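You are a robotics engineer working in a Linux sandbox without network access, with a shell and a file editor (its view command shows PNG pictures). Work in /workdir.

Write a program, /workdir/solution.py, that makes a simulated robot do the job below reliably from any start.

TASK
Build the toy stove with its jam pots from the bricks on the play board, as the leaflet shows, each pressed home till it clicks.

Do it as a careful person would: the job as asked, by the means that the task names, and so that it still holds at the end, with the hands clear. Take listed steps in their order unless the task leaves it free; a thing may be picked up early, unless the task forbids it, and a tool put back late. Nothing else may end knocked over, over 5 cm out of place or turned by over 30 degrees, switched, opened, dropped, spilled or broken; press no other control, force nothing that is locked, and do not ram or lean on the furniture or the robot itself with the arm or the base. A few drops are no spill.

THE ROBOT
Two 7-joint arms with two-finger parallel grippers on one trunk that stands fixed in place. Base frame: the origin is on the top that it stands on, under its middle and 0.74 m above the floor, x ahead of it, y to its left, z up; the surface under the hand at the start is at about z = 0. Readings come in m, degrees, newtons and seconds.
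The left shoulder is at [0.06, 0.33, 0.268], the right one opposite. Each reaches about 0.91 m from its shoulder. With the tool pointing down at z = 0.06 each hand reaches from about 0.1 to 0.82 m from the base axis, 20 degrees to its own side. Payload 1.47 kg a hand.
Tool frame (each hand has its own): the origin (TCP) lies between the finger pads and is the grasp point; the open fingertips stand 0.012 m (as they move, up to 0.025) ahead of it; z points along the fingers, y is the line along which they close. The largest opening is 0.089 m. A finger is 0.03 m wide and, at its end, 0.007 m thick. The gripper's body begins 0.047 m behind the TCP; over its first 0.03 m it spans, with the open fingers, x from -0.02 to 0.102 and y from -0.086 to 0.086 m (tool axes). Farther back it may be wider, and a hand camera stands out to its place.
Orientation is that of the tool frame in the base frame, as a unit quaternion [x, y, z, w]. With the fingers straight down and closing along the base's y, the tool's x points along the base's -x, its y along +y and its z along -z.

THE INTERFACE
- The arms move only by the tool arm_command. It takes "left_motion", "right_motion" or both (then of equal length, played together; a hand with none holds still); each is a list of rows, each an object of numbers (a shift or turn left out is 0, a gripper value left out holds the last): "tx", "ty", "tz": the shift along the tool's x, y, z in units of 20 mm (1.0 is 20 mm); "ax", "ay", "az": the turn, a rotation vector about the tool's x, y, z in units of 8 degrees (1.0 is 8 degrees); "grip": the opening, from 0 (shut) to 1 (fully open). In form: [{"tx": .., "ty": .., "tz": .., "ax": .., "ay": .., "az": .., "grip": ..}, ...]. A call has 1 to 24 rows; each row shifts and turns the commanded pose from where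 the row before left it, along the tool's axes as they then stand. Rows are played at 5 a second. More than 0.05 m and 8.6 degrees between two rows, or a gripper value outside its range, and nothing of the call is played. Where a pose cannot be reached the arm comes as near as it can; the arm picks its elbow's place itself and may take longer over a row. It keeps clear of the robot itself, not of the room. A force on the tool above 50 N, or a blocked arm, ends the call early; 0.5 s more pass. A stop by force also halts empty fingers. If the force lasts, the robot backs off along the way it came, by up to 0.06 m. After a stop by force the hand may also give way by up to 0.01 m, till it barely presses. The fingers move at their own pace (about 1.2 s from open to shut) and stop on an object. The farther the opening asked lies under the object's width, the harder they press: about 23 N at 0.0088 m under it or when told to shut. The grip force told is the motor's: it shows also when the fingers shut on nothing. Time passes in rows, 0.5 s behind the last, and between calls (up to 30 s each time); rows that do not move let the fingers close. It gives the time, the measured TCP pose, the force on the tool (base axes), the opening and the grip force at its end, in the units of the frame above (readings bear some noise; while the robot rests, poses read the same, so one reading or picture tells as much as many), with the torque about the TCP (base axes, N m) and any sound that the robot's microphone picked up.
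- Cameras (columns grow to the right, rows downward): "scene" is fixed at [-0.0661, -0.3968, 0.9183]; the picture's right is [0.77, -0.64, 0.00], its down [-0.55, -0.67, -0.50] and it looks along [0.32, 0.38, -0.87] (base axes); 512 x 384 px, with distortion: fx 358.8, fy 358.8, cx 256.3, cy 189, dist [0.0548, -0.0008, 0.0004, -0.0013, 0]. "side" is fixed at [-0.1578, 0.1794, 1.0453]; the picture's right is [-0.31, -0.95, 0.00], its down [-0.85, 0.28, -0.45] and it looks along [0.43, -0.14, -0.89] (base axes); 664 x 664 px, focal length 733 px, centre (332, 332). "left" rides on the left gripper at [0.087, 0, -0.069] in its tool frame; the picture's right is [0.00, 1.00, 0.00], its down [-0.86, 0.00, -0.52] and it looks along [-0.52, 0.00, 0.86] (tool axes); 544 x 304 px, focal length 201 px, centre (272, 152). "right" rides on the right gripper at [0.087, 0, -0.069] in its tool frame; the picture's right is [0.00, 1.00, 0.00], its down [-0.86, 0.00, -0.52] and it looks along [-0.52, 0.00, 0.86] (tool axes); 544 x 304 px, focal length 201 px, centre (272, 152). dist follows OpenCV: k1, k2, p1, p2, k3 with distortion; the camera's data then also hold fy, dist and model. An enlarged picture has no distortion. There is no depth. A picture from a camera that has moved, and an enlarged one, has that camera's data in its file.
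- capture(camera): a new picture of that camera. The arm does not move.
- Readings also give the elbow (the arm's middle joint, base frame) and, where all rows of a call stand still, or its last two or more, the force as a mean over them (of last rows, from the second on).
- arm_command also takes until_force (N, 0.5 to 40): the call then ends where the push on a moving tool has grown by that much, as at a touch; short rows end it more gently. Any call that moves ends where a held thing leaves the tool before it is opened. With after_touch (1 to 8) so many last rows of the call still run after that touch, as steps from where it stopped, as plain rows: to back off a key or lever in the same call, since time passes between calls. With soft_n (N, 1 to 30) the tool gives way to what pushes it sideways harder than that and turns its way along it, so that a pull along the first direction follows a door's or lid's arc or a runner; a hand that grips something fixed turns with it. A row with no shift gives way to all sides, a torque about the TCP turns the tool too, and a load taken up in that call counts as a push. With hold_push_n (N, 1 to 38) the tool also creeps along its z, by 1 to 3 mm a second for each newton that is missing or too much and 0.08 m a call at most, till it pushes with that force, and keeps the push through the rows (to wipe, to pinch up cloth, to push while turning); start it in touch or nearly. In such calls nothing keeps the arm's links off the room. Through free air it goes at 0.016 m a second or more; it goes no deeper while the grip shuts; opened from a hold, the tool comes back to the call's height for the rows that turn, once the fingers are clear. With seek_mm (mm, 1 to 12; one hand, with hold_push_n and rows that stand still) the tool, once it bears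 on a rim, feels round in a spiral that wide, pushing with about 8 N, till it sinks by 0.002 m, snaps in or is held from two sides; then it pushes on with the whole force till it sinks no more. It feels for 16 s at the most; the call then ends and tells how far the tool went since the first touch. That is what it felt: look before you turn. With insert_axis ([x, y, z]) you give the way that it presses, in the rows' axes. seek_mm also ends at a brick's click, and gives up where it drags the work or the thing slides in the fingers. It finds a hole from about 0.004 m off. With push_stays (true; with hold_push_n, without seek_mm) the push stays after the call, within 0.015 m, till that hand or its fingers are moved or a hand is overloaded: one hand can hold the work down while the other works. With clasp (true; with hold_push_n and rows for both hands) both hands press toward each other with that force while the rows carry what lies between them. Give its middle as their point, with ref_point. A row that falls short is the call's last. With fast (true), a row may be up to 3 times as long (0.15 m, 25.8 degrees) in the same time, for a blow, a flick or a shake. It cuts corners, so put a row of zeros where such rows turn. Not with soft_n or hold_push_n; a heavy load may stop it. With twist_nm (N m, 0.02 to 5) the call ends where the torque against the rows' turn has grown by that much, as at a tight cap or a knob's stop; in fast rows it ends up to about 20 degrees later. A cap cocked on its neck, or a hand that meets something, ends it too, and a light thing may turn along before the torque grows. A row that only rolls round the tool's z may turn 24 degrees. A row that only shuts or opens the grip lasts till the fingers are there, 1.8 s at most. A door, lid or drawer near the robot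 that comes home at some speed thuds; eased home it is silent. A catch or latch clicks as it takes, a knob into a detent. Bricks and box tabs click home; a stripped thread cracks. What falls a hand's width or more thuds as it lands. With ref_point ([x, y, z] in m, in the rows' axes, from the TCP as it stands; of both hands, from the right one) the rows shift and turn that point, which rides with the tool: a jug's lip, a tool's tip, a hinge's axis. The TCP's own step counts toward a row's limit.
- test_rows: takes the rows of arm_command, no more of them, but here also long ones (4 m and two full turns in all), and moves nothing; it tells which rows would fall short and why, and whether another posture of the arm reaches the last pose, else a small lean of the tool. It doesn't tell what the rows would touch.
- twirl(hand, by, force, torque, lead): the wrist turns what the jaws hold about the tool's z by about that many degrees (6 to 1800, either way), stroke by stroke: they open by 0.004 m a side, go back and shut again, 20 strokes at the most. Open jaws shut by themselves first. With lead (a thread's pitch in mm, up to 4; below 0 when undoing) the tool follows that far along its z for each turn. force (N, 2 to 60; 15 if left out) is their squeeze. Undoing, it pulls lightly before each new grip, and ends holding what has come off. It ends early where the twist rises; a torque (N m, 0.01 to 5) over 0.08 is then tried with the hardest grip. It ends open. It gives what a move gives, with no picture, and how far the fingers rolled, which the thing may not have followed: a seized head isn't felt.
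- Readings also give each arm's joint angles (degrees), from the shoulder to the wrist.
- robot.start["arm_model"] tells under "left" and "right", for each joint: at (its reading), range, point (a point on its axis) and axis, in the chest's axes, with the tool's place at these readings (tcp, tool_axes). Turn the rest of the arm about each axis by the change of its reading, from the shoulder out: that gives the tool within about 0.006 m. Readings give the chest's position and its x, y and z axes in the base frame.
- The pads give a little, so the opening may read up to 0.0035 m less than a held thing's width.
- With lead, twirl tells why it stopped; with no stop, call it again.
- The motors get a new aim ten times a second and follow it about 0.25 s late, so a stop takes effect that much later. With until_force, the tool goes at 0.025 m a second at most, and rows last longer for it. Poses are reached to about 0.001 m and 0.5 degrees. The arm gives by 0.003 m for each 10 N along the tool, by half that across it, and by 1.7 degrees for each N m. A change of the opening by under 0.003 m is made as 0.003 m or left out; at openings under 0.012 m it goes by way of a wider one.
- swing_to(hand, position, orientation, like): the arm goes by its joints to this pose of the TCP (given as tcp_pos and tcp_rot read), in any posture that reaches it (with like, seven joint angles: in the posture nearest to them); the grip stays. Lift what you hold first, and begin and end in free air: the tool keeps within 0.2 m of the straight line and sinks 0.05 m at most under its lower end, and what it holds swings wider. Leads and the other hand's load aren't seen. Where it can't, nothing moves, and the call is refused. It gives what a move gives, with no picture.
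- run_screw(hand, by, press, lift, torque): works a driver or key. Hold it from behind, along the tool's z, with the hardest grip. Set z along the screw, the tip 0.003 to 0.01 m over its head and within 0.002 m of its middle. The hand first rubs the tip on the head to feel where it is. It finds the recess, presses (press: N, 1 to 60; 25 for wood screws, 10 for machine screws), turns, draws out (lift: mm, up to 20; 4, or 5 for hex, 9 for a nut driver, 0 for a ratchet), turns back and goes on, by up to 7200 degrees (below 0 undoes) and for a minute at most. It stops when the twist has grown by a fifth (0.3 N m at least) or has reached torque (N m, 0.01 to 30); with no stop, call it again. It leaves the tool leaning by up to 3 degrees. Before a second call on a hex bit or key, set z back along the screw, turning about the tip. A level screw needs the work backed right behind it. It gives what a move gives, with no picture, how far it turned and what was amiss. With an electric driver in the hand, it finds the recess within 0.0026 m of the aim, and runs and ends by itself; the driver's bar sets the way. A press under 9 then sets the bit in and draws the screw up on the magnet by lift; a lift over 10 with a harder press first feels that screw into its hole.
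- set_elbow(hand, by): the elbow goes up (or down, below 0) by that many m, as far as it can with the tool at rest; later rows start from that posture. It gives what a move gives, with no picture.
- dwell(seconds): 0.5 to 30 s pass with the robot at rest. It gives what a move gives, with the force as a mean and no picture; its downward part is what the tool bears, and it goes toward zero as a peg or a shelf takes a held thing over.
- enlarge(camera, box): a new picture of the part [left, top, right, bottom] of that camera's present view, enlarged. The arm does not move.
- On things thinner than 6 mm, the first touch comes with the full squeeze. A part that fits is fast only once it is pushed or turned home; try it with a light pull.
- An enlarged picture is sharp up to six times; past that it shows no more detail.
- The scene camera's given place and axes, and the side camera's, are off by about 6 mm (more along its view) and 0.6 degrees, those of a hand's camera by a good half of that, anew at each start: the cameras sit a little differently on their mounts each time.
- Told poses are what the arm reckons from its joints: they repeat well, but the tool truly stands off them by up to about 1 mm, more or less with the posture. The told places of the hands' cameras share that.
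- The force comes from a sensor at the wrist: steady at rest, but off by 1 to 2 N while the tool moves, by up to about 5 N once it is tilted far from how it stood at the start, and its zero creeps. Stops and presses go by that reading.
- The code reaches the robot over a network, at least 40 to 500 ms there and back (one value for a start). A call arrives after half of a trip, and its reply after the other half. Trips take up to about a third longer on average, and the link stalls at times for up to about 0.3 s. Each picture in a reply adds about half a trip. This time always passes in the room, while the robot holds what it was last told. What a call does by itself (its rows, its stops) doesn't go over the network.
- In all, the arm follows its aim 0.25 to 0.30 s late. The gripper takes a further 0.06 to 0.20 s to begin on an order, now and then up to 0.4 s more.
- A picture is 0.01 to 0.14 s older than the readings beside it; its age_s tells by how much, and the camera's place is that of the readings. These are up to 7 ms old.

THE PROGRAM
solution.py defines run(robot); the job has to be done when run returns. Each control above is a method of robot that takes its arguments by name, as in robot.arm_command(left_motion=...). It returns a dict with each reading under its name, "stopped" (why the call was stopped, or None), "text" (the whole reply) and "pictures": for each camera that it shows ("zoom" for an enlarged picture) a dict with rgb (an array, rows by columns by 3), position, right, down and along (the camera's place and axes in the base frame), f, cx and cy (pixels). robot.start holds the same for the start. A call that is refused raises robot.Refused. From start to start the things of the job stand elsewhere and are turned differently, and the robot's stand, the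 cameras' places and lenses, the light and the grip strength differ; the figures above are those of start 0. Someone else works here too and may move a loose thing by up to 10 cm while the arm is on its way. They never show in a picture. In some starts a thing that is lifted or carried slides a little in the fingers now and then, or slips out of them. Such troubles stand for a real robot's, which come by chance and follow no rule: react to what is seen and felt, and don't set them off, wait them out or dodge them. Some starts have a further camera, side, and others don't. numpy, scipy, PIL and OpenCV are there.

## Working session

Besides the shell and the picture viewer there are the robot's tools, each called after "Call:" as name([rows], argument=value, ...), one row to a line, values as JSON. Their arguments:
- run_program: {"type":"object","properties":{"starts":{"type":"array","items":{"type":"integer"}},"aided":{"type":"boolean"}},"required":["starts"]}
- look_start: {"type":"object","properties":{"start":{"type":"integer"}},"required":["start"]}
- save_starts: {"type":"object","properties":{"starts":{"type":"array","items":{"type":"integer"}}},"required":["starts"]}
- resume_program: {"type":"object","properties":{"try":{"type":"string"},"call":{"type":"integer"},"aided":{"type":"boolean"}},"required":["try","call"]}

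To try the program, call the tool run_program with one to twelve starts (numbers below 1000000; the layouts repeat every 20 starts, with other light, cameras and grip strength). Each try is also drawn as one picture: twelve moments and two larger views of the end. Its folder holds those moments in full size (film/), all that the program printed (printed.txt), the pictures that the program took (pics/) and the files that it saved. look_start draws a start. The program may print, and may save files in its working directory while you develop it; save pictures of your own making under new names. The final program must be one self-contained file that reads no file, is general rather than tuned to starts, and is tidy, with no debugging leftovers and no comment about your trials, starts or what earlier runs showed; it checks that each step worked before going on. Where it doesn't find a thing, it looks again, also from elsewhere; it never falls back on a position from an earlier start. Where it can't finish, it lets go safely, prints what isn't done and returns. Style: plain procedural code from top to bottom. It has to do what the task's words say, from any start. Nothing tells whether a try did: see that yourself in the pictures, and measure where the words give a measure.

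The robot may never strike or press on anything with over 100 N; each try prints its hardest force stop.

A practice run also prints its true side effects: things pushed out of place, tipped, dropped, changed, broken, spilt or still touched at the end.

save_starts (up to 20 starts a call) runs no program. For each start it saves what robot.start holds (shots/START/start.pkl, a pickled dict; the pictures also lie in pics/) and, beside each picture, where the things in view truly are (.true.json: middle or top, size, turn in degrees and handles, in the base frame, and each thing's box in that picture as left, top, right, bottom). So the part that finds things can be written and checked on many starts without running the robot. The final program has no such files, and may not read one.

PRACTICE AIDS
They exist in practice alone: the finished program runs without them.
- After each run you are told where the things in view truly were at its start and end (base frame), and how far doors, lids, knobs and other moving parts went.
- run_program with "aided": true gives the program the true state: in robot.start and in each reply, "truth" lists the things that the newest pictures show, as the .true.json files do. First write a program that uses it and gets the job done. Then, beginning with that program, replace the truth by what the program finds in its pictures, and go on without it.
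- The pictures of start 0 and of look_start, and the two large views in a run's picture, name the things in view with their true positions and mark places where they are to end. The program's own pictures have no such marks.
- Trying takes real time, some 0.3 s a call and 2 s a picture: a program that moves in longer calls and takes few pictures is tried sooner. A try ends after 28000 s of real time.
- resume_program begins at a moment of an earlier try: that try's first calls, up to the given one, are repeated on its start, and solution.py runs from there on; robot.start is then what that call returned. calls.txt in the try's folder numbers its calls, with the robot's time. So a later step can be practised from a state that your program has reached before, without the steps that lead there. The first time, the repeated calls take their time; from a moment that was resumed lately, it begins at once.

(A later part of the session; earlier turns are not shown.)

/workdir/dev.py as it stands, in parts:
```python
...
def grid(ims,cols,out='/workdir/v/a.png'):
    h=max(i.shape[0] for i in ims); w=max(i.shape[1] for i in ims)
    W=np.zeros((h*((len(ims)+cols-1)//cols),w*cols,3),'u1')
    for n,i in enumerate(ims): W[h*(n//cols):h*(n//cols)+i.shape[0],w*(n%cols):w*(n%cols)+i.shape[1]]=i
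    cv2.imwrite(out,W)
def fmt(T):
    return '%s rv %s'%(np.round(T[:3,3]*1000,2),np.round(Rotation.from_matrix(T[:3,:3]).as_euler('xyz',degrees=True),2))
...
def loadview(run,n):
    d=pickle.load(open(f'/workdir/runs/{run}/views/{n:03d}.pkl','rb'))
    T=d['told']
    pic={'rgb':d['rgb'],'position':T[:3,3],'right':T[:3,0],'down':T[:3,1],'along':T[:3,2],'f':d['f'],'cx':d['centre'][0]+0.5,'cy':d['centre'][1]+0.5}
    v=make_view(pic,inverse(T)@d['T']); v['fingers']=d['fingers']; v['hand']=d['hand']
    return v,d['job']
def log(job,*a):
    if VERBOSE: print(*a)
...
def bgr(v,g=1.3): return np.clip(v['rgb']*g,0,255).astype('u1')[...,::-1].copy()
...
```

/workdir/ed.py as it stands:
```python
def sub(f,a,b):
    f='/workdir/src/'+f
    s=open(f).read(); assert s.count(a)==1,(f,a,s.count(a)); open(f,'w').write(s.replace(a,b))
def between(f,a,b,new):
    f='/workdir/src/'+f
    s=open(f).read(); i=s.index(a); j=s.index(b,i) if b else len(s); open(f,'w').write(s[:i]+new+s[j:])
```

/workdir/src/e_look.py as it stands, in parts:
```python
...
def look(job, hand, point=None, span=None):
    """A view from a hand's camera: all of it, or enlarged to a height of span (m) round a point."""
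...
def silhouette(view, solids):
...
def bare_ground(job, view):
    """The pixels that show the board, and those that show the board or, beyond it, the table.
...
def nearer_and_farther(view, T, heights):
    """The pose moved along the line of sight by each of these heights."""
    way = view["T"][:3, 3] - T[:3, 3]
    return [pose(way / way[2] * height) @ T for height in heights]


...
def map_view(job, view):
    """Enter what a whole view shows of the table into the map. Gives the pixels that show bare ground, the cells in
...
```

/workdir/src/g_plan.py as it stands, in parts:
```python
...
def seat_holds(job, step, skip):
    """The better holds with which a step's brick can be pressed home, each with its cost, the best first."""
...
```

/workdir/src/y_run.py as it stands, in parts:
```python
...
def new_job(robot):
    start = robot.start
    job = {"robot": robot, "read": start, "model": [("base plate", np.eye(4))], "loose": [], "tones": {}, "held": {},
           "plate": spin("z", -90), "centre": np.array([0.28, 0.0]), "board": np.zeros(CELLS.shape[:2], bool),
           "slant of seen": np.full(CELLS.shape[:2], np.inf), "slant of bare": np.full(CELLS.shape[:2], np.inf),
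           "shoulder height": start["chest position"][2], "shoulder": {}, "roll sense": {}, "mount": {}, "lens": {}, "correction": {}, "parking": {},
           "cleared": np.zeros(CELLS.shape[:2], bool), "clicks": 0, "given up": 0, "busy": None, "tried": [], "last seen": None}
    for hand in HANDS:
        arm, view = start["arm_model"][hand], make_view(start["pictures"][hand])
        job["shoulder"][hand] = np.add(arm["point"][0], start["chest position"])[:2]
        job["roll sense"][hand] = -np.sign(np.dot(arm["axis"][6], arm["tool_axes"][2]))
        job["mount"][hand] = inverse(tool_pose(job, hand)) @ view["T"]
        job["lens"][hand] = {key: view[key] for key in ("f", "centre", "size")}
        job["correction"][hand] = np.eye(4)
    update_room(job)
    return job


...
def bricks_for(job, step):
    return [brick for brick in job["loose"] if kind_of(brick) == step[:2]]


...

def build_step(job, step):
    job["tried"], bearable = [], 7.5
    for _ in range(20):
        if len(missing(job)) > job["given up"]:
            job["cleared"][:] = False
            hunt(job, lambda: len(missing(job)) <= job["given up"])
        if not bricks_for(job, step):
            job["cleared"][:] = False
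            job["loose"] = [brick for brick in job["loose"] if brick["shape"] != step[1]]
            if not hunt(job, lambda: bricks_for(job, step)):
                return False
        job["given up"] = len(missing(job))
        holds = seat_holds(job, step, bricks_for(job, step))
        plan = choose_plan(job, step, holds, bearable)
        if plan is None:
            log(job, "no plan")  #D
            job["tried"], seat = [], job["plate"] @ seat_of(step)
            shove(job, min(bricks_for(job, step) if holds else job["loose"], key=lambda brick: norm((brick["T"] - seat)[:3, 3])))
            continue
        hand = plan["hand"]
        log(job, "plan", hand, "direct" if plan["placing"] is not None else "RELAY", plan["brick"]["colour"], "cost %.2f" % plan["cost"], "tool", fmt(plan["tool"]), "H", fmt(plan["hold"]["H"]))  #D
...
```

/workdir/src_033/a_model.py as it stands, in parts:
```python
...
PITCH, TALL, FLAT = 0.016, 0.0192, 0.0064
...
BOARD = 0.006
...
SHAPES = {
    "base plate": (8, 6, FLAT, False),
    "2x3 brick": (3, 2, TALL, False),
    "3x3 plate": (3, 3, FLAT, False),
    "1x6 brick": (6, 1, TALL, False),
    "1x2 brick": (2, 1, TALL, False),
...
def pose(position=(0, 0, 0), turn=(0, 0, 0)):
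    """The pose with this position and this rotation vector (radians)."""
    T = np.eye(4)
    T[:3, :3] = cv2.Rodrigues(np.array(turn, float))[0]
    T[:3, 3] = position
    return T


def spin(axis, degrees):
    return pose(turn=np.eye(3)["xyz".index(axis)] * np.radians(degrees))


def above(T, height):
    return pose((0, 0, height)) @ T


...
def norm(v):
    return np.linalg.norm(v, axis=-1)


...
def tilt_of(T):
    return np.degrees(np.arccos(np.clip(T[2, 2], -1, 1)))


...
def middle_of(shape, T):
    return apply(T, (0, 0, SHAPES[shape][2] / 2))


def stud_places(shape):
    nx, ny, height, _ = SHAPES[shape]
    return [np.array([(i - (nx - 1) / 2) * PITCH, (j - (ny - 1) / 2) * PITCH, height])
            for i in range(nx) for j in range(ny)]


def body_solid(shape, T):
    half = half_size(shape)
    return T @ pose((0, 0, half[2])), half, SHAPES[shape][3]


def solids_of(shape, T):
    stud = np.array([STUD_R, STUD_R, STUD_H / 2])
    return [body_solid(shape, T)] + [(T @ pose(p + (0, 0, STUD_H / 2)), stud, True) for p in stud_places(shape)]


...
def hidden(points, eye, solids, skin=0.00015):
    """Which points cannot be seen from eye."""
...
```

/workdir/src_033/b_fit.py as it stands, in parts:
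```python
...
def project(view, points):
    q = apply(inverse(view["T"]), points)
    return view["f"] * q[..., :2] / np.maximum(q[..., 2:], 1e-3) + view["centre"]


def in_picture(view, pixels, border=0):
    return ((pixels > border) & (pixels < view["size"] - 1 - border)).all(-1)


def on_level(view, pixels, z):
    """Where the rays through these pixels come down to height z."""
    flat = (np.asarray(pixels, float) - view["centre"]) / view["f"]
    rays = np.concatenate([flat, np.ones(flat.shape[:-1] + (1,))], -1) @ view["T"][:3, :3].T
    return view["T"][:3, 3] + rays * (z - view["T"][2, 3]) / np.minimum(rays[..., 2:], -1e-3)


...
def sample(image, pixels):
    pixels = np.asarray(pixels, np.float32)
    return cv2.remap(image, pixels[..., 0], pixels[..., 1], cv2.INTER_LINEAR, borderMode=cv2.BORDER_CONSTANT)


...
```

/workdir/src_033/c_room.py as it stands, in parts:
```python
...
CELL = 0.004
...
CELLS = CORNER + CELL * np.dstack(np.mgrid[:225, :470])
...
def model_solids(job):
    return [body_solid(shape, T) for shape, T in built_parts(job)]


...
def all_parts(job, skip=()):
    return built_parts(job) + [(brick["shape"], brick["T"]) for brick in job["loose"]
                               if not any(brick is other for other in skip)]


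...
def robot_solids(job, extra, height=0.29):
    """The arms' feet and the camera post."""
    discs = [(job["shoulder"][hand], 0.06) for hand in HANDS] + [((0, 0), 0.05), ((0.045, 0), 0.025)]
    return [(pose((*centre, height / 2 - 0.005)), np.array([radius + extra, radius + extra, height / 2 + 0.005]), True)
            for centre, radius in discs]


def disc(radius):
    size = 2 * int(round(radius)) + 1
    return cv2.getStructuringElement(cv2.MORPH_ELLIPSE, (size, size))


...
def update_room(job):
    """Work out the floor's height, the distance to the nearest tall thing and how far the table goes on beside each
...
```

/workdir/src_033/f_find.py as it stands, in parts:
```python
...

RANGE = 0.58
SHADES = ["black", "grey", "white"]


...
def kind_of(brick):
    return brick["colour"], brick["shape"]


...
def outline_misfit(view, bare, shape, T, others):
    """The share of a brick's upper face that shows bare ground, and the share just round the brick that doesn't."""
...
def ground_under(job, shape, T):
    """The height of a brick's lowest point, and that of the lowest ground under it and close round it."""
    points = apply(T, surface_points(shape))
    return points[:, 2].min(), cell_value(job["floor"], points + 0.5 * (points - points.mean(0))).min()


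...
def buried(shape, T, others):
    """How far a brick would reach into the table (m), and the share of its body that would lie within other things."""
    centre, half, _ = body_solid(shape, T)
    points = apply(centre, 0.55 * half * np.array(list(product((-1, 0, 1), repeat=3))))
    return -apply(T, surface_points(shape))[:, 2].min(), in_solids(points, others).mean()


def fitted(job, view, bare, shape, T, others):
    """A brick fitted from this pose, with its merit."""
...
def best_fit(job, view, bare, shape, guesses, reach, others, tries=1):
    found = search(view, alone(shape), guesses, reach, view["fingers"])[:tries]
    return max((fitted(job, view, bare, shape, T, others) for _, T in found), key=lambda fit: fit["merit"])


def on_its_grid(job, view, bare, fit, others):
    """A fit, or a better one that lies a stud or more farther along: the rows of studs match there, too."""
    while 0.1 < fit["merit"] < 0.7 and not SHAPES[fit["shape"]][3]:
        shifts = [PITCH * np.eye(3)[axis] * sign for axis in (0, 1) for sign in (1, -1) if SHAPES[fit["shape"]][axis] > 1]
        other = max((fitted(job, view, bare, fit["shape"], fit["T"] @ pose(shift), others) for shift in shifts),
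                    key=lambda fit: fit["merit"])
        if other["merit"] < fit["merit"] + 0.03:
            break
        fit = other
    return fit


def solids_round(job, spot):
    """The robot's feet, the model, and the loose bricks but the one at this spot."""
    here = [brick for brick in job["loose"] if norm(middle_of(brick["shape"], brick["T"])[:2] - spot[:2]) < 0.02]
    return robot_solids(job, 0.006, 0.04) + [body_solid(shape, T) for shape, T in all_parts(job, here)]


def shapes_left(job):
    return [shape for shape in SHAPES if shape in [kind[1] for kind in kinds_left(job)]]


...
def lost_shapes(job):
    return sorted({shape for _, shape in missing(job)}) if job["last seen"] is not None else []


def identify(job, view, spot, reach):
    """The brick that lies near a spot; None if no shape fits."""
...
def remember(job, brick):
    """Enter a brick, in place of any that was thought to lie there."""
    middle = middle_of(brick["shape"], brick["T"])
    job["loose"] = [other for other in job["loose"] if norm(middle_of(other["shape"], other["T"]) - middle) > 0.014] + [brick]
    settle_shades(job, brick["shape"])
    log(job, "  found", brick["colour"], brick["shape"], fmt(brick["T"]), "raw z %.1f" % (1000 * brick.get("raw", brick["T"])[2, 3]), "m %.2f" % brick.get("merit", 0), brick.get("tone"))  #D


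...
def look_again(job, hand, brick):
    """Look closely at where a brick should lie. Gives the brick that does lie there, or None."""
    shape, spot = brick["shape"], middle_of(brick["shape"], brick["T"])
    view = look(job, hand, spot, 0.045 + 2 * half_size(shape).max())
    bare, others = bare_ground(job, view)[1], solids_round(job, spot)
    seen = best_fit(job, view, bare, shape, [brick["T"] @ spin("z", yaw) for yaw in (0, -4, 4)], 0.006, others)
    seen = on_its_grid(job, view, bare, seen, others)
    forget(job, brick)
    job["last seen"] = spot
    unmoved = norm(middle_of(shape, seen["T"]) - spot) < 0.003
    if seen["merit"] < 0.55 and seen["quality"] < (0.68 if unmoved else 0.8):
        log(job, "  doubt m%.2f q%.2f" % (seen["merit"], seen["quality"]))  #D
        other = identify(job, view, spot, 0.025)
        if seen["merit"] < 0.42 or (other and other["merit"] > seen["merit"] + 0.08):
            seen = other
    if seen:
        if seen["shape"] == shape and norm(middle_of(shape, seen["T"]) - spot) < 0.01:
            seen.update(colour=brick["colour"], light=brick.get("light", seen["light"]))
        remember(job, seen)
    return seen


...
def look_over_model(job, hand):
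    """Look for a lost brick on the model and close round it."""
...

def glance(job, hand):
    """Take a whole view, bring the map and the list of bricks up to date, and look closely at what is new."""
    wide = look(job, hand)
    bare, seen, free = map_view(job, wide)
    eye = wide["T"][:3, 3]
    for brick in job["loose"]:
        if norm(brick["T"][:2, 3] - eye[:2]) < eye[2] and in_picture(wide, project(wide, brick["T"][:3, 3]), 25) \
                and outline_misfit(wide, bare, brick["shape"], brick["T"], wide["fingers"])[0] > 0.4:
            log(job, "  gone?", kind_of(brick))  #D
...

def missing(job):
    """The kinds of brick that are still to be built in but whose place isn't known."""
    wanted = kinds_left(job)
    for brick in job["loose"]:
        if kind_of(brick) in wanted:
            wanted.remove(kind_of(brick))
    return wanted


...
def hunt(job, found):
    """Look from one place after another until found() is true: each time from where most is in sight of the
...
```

```bash
cd /workdir; sed -n '85,103p;186,195p' runs/034_start43/log.txt | cut -c1-220
```

```text
  71.0     picture 7 left zoom 1.0
  71.0     picture 8 left zoom 4.0
  71.0   identify [244. 261.  14.] | 2x3 brick m0.84 q0.86 h0.00 o0.05 t0 | round plate m0.35 q0.68 h0.00 o0.06 t4 | 3x3 plate m0.18 q0.57 h0.29 o0.09 t0
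  71.0   found white 2x3 brick [245.  259.1   6. ] [0. 0. 4.] raw z 6.6 m 0.84 [ 0.    0.02 -0.02 -0.49]
  71.0     picture 9 left zoom 3.4
  71.0   identify [431. 162.  14.] | 2x3 brick m0.83 q0.85 h0.00 o0.04 t0 | round plate m0.43 q0.67 h0.00 o0.03 t3 | 3x3 plate m0.17 q0.54 h0.32 o0.11 t0
  71.0   found white 2x3 brick [427.9 160.9   6. ] [ 0.   0.  71.7] raw z 4.7 m 0.83 [-0.03 -0.02 -0.03 -0.26]
  71.0     picture 10 left zoom 4.8
  71.0   identify [364. 384.  14.] | 1x2 brick m0.88 q0.91 h0.00 o0.08 t0 | small round brick m0.30 q0.54 h0.00 o0.18 t0 | round plate m0.07 q0.36 h0.05 o0.30 t6
  71.0   found yellow 1x2 brick [363.2 380.9   6. ] [ 0.  0. 30.] raw z 6.4 m 0.88 [ 1.18  2.33  0.28 -0.92]
  71.0     picture 11 left zoom 5.5
  71.0   identify [275. 499.  14.] | 2x3 brick m0.82 q0.85 h0.00 o0.07 t0 | 2x3 brick m0.81 q0.84 h0.00 o0.07 t0 | round plate m0.30 q0.65 h0.00 o0.08 t0
  71.0   found white 2x3 brick [268.6 530.    0. ] [  0.    0.  111.1] raw z 0.3 m 0.82 [-0.02  0.04 -0.02 -0.72]
  71.0     picture 12 left zoom 3.0
  71.0   identify [381.  94.  14.] | 1x2 brick m0.56 q0.71 h0.00 o0.04 t0 | 1x2 brick m0.56 q0.71 h0.00 o0.04 t0 | round plate m0.38 q0.65 h0.00 o0.05 t10
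  71.0   found yellow 1x2 brick [373.5  86.3   6. ] [ 0.   0.  39.5] raw z 5.5 m 0.56 [ 1.32  1.46 -0.02 -0.69]
  71.0     picture 13 left zoom 5.4
  71.0   identify [437. 481.  14.] | round brick m0.84 q0.87 h0.00 o0.07 t0 | 3x3 plate m-0.57 q0.16 h0.45 o0.44 t0 | 1x6 brick m-0.60 q0.19 h0.55 o0.41 t0
  71.0   found blue round brick [448.4 496.8   6. ] [ 0.   0.  14.7] raw z 3.9 m 0.84 [-1.32 -1.15 -0.09 -1.82]
 154.9     picture 27 right zoom 4.5
 154.9   identify [225. -19.  14.] | 3x3 plate m0.75 q0.78 h0.00 o0.09 t0 | 2x3 brick m0.37 q0.54 h0.00 o0.37 t0 | round plate m0.28 q0.63 h0.00 o0.12 t0
 154.9   found grey 3x3 plate [223.8 -22.7   6. ] [ 0.  0. 51.] raw z 5.9 m 0.75 [-0.07 -0.05 -0.02 -1.77]
 154.9     picture 28 right zoom 4.3
 154.9   identify [101.  15.  14.] | 1x6 brick m0.89 q0.92 h0.00 o0.08 t0 | 2x3 brick m0.04 q0.49 h0.25 o0.41 t0 | 1x2 brick m-0.41 q0.78 h0.00 o0.38 t0
 154.9   found white 1x6 brick [95.5  7.1  0. ] [ 0.   0.  55.2] raw z -0.2 m 0.89 [-0.01  0.2  -0.02 -0.65]
 154.9     picture 29 right zoom 4.0
 154.9   identify [396.  59.  14.] | 1x2 brick m0.48 q0.65 h0.00 o0.36 t0 | 1x2 brick m0.47 q0.64 h0.00 o0.34 t0 | round plate m0.41 q0.49 h0.00 o0.06 t4
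 154.9   found yellow 1x2 brick [395.2  61.2   6. ] [ 0.   0.  38.7] raw z 7.3 m 0.48 [ 1.91  2.    0.17 -1.32]
 154.9     picture 30 right zoom 5.3
```

```bash
cd /workdir; cat > t8.py <<'E'
from dev import *
run='034_start43'
J=pickle.load(open(f'runs/{run}/job.pkl','rb'))
ims=[]
for n,spot in ((7,None),(12,(0.381,0.094,0.014)),(29,(0.396,0.059,0.014))):
    v,j=loadview(run,n); j=dict(J,**j)
    ob,bare=bare_ground(j,v); im=bgr(v); m=im.copy(); m[~bare]=(0,0,255); ims+=[im,m]
    if spot:
        T=pose((0.385,0.074,0.006))@spin('z',-51)
        f=fitted(j,v,bare,'2x3 brick',T,solids_round(j,np.array(spot))); print({k:f[k] for k in ('colour','quality','holes','merit','tone','odd')},fmt(f['T']))
        print(outline_misfit(v,bare,'2x3 brick',f['T'],v['fingers']))
grid(ims,2)
E
python3 t8.py
```

```text
{'colour': 'orange', 'quality': np.float64(0.8168165154926267), 'holes': np.float64(0.0), 'merit': np.float64(0.8002422835849013), 'tone': array([ 1.38,  1.56, -0.  , -0.81]), 'odd': np.float32(0.04143558)} [383.7   74.04   6.  ] rv [  0.    0.  -50.5]
(np.float64(0.0), np.float64(0.0))
{'colour': 'orange', 'quality': np.float64(0.8322399751622537), 'holes': np.float64(0.0), 'merit': np.float64(0.13626367781613224), 'tone': array([ 1.89,  2.02,  0.16, -1.17]), 'odd': np.float32(0.0669158)} [385.37  73.77   6.  ] rv [  0.     0.   -50.49]
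(np.float64(0.0), np.float64(0.00394578829987991))
```

View /workdir/v/a.png

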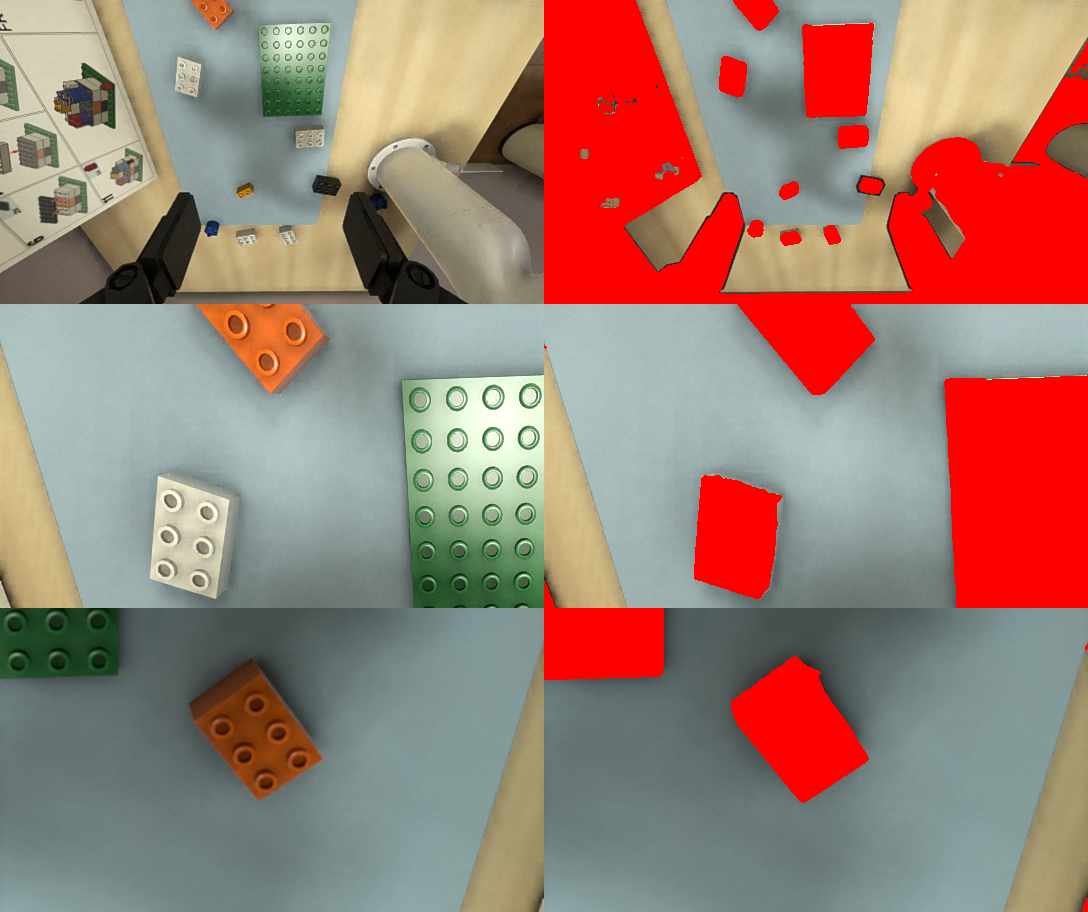

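```bash
cd /workdir; cat > /tmp/e.py <<'E'
import sys; sys.path.insert(0,'/workdir')
from ed import *
between('f_find.py','def on_its_grid(','def shapes_left(','''def larger_fits(job, view, bare, fit, others):
    """Fits of the larger bricks of which an upright fit could be a part."""
    studs, T = stud_places(fit["shape"]), fit["T"]
    for shape in shapes_left(job):
        if 1 < len(studs) < len(stud_places(shape)) and tilt_of(T) < 30:
            guesses = [T @ pose(studs[0]) @ spin("z", turn) @ pose(-stud) for turn in (0, 90) for stud in stud_places(shape)]
            guesses = [nearer_and_farther(view, guess, [T[2, 3] - guess[2, 3]])[0] for guess in guesses]
            yield best_fit(job, view, bare, shape, guesses, 0.003, others)


def on_its_grid(job, view, bare, fit, others):
    """A fit, or a better one with the same rows of studs: a stud or more farther along, or of a larger brick."""
    while 0.1 < fit["merit"] < 0.7:
        nx, ny, _, is_round = SHAPES[fit["shape"]]
        shifts = [] if is_round else [(PITCH, 0, 0), (-PITCH, 0, 0)] + [(0, PITCH, 0), (0, -PITCH, 0)] * (ny > 1)
        rivals = [fitted(job, view, bare, fit["shape"], fit["T"] @ pose(shift), others) for shift in shifts]
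        rival = max([fit, *rivals, *larger_fits(job, view, bare, fit, others)], key=lambda fit: fit["merit"])
        if rival["merit"] < fit["merit"] + 0.03:
            break
        fit = rival
    return fit


def solids_round(job, spot):
    """The robot's feet, the model, and the loose bricks but the one at this spot and doubtful ones near it."""
    here = [brick for brick in job["loose"]
            if norm(middle_of(brick["shape"], brick["T"])[:2] - spot[:2]) < (0.02 if brick["merit"] > SURE else 0.06)]
    return robot_solids(job, 0.006, 0.04) + [body_solid(shape, T) for shape, T in all_parts(job, here)]


''')
sub('f_find.py','''        nx, ny, _, is_round = SHAPES[fit["shape"]]
''','''        _, ny, _, is_round = SHAPES[fit["shape"]]
''')
sub('f_find.py','RANGE = 0.58\n','RANGE = 0.58\nSURE = 0.6\n')
sub('f_find.py','''    middle = middle_of(brick["shape"], brick["T"])
    job["loose"] = [other for other in job["loose"] if norm(middle_of(other["shape"], other["T"]) - middle) > 0.014] + [brick]
''','''    middle, body = middle_of(brick["shape"], brick["T"]), [body_solid(brick["shape"], brick["T"])]
    job["loose"] = [other for other in job["loose"] if norm(middle_of(other["shape"], other["T"]) - middle) > 0.014
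                    and buried(other["shape"], other["T"], body)[1] < 0.3] + [brick]
''')
sub('f_find.py','''    job["last seen"] = spot
    unmoved = norm(middle_of(shape, seen["T"]) - spot) < 0.003
    if seen["merit"] < 0.55 and seen["quality"] < (0.68 if unmoved else 0.8):
''','''    unmoved = seen["shape"] == shape and norm(middle_of(shape, seen["T"]) - spot) < 0.003
    if seen["merit"] < 0.55 and seen["quality"] < (0.68 if unmoved else 0.8):
        job["last seen"] = spot
''')
between('f_find.py','def glance(','def missing(','''def look_at_doubtful(job, hand, wide, bare):
    """Look again at the bricks in a whole view that seem to be gone or that weren't seen well before."""
    eye = wide["T"][:3, 3]
    for brick in job["loose"]:
        shape, T = brick["shape"], brick["T"]
        shown = norm(T[:2, 3] - eye[:2]) < eye[2] and in_picture(wide, project(wide, T[:3, 3]), 25)
        if shown and not hidden(T[None, :3, 3], eye, wide["fingers"] + model_solids(job)[1:])[0]:
            if outline_misfit(wide, bare, shape, T, wide["fingers"])[0] > 0.4 or (brick["merit"] <= SURE and tilt_of(T) < 30):
                log(job, "  gone?", kind_of(brick), "m %.2f" % brick["merit"])  #D
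                look_again(job, hand, brick)


def look_at_new(job, hand, wide, seen, free):
    """Look closely at the small patches of a whole view that are neither bare nor known. A brick that the picture's
    edge or a finger cuts off stays doubtful."""
    eye, pixels = wide["T"][:3, 3], project(wide, np.dstack([CELLS, np.full(seen.shape, BOARD / 2)]))
    cut_off = ~in_picture(wide, pixels, 5) | (sample(cv2.dilate(silhouette(wide, wide["fingers"]), disc(9)), pixels) > 0)
    large = cv2.dilate(cv2.morphologyEx(np.uint8(~free), cv2.MORPH_OPEN, disc(0.042 / CELL)), disc(0.01 / CELL))
    near = (norm(CELLS - eye[:2]) < 1.3 * eye[2]) & (norm(CELLS - job["centre"]) < RANGE)
    new = seen & ~free & (large == 0) & near
    job["cleared"] |= free & near
    for _ in range(30):
        known = cv2.dilate(silhouette(wide, [solid for part in all_parts(job) for solid in solids_of(*part)]), disc(3))
        new &= sample(known, pixels) == 0
        labels, count = ndimage.label(cv2.morphologyEx(np.uint8(new), cv2.MORPH_OPEN, np.ones((3, 3))))
        if not count:
            break
        patch = labels == 1 + np.bincount(labels.ravel())[1:].argmax()
        spot, brick, before = on_level(wide, pixels[patch].mean(0), 0.014), None, len(job["loose"])
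        if not (patch & cut_off).any():
            brick = identify(job, look(job, hand, spot, 0.13), spot, 0.012 + 0.3 * np.ptp(CELLS[patch], axis=0).max())
        if brick:
            if (ndimage.binary_dilation(patch, iterations=6, mask=~free) & cut_off).any():
                brick["merit"] = min(brick["merit"], SURE)
            remember(job, brick)
        if len(job["loose"]) <= before or patch.sum() * CELL ** 2 < 0.002:
            new &= ~patch


def glance(job, hand):
    """Take a whole view, and bring the map and the list of bricks up to date."""
    wide = look(job, hand)
    bare, seen, free = map_view(job, wide)
    look_at_doubtful(job, hand, wide, bare)
    look_at_new(job, hand, wide, seen, free)
    eye, plate = wide["T"][:3, 3], job["plate"][:3, 3]
    if lost_shapes(job) and norm((plate - eye)[:2]) < 0.7 * eye[2] and in_picture(wide, project(wide, plate), 50):
        look_over_model(job, hand)
    update_room(job)
    for brick in job["loose"]:
        lowest, floor = ground_under(job, brick["shape"], brick["T"])
        brick["T"] = above(brick["T"], max(floor - lowest, 0))


''')
sub('f_find.py','''    look_at_doubtful(job, hand, wide, bare)
    look_at_new''','''    update_room(job)
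    look_at_doubtful(job, hand, wide, bare)
    look_at_new''')
between('y_run.py','def build_step(','        holds = seat_holds(','''def find_bricks(job, step):
    """Look for the bricks that have got lost. If the step's own stays missing, doubt what is known: first about the
    bricks of its shape, then about all."""
    if len(missing(job)) > job["given up"]:
        job["cleared"][:] = False
        hunt(job, lambda: len(missing(job)) <= job["given up"])
    for doubted in ([step[1]], SHAPES):
        if not bricks_for(job, step):
            job["cleared"][:] = False
            job["loose"] = [brick for brick in job["loose"] if brick["shape"] not in doubted and brick["merit"] > SURE]
            if hunt(job, lambda: bricks_for(job, step)):
                hunt(job, lambda: len(missing(job)) <= job["given up"])
    job["given up"] = len(missing(job))
    return bricks_for(job, step)


def build_step(job, step):
    job["tried"], bearable = [], 7.5
    for _ in range(20):
        if not find_bricks(job, step):
            return False
''')
E
python3 /tmp/e.py; ./build.sh; sed -n '/^def find_bricks/,/^def build(/p' src/y_run.py
cat > t9.py <<'E'
from dev import *
run='034_start43'
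J=pickle.load(open(f'runs/{run}/job.pkl','rb'))
for n,spot in ((12,(0.381,0.094,0.014)),(29,(0.396,0.059,0.014)),(10,(0.364,0.384,0.014))):
    v,j=loadview(run,n); j=dict(J,**j); j['last seen']=None
    t=time.time(); b=identify(j,v,np.array(spot),0.022); print(b['colour'],b['shape'],fmt(b['T']),time.time()-t)
    remember(j,b); print([kind_of(b) for b in j['loose'] if b['colour'] in('yellow','orange')])
E
python3 t9.py
```

```text
2328 solution.py
def find_bricks(job, step):
    """Look for the bricks that have got lost. If the step's own stays missing, doubt what is known: first about the
    bricks of its shape, then about all."""
    if len(missing(job)) > job["given up"]:
        job["cleared"][:] = False
        hunt(job, lambda: len(missing(job)) <= job["given up"])
    for doubted in ([step[1]], SHAPES):
        if not bricks_for(job, step):
            job["cleared"][:] = False
            job["loose"] = [brick for brick in job["loose"] if brick["shape"] not in doubted and brick["merit"] > SURE]
            if hunt(job, lambda: bricks_for(job, step)):
                hunt(job, lambda: len(missing(job)) <= job["given up"])
    job["given up"] = len(missing(job))
    return bricks_for(job, step)


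def build_step(job, step):
    job["tried"], bearable = [], 7.5
    for _ in range(20):
        if not find_bricks(job, step):
            return False
        holds = seat_holds(job, step, bricks_for(job, step))
        plan = choose_plan(job, step, holds, bearable)
        if plan is None:
            log(job, "no plan")  #D
            job["tried"], seat = [], job["plate"] @ seat_of(step)
            shove(job, min(bricks_for(job, step) if holds else job["loose"], key=lambda brick: norm((brick["T"] - seat)[:3, 3])))
            continue
        hand = plan["hand"]
        log(job, "plan", hand, "direct" if plan["placing"] is not None else "RELAY", plan["brick"]["colour"], "cost %.2f" % plan["cost"], "tool", fmt(plan["tool"]), "H", fmt(plan["hold"]["H"]))  #D
        if not pick_up(job, plan):
            off = inverse(job["plate"] @ seat_of(step)) @ plan["brick"]["T"]
            if norm(off[:3, 3]) < 0.006 and tilt_of(off) < 8 and press_home(job, hand, step):
                return True
            continue
        bearable += 3
        if plan["placing"] is not None and fit_on(job, hand, step, plan["placing"]):
            return True
        if hand in job["held"]:
            put_down(job, hand, step, holds)
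        if hand in job["held"]:
            log(job, "LOST")  #D
            job["last seen"] = tool_pose(job, hand)[:3, 3]
            del job["held"][hand]
            move(job, hand, [raised(job, tool_pose(job, hand), 0.15)])
    return False


def build(job):
  identify [381.  94.  14.] | 2x3 brick m0.80 q0.82 h0.00 o0.04 t0 | 2x3 brick m0.80 q0.82 h0.00 o0.04 t0 | 2x3 brick m0.60 q0.75 h0.09 o0.08 t0
orange 2x3 brick [383.7   74.08   6.  ] rv [  0.     0.   129.51] 6.994866847991943
  found orange 2x3 brick [383.7   74.08   6.  ] rv [  0.     0.   129.51] raw z 4.4 m 0.80 [ 1.38  1.56 -0.   -0.81]
[('yellow', '1x2 brick'), ('orange', '2x3 brick')]
  identify [396.  59.  14.] | 2x3 brick m0.80 q0.83 h0.00 o0.07 t0 | 1x2 brick m0.35 q0.65 h0.00 o0.36 t0 | small round brick m0.05 q0.46 h0.00 o0.29 t4
orange 2x3 brick [385.37  73.77   6.  ] rv [  0.     0.   129.51] 1.4859402179718018
  found orange 2x3 brick [385.37  73.77   6.  ] rv [  0.     0.   129.51] raw z 6.4 m 0.80 [ 1.89  2.02  0.16 -1.17]
[('yellow', '1x2 brick'), ('orange', '2x3 brick')]
  identify [364. 384.  14.] | 1x2 brick m0.88 q0.91 h0.00 o0.08 t0 | small round brick m0.30 q0.54 h0.00 o0.18 t0 | round plate m0.07 q0.35 h0.05 o0.29 t6
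yellow 1x2 brick [363.21 380.9    6.  ] rv [ 0.    0.   29.97] 1.4562115669250488
  found yellow 1x2 brick [363.21 380.9    6.  ] rv [ 0.    0.   29.97] raw z 6.4 m 0.88 [ 1.18  2.33  0.28 -0.92]
[('yellow', '1x2 brick')]
```

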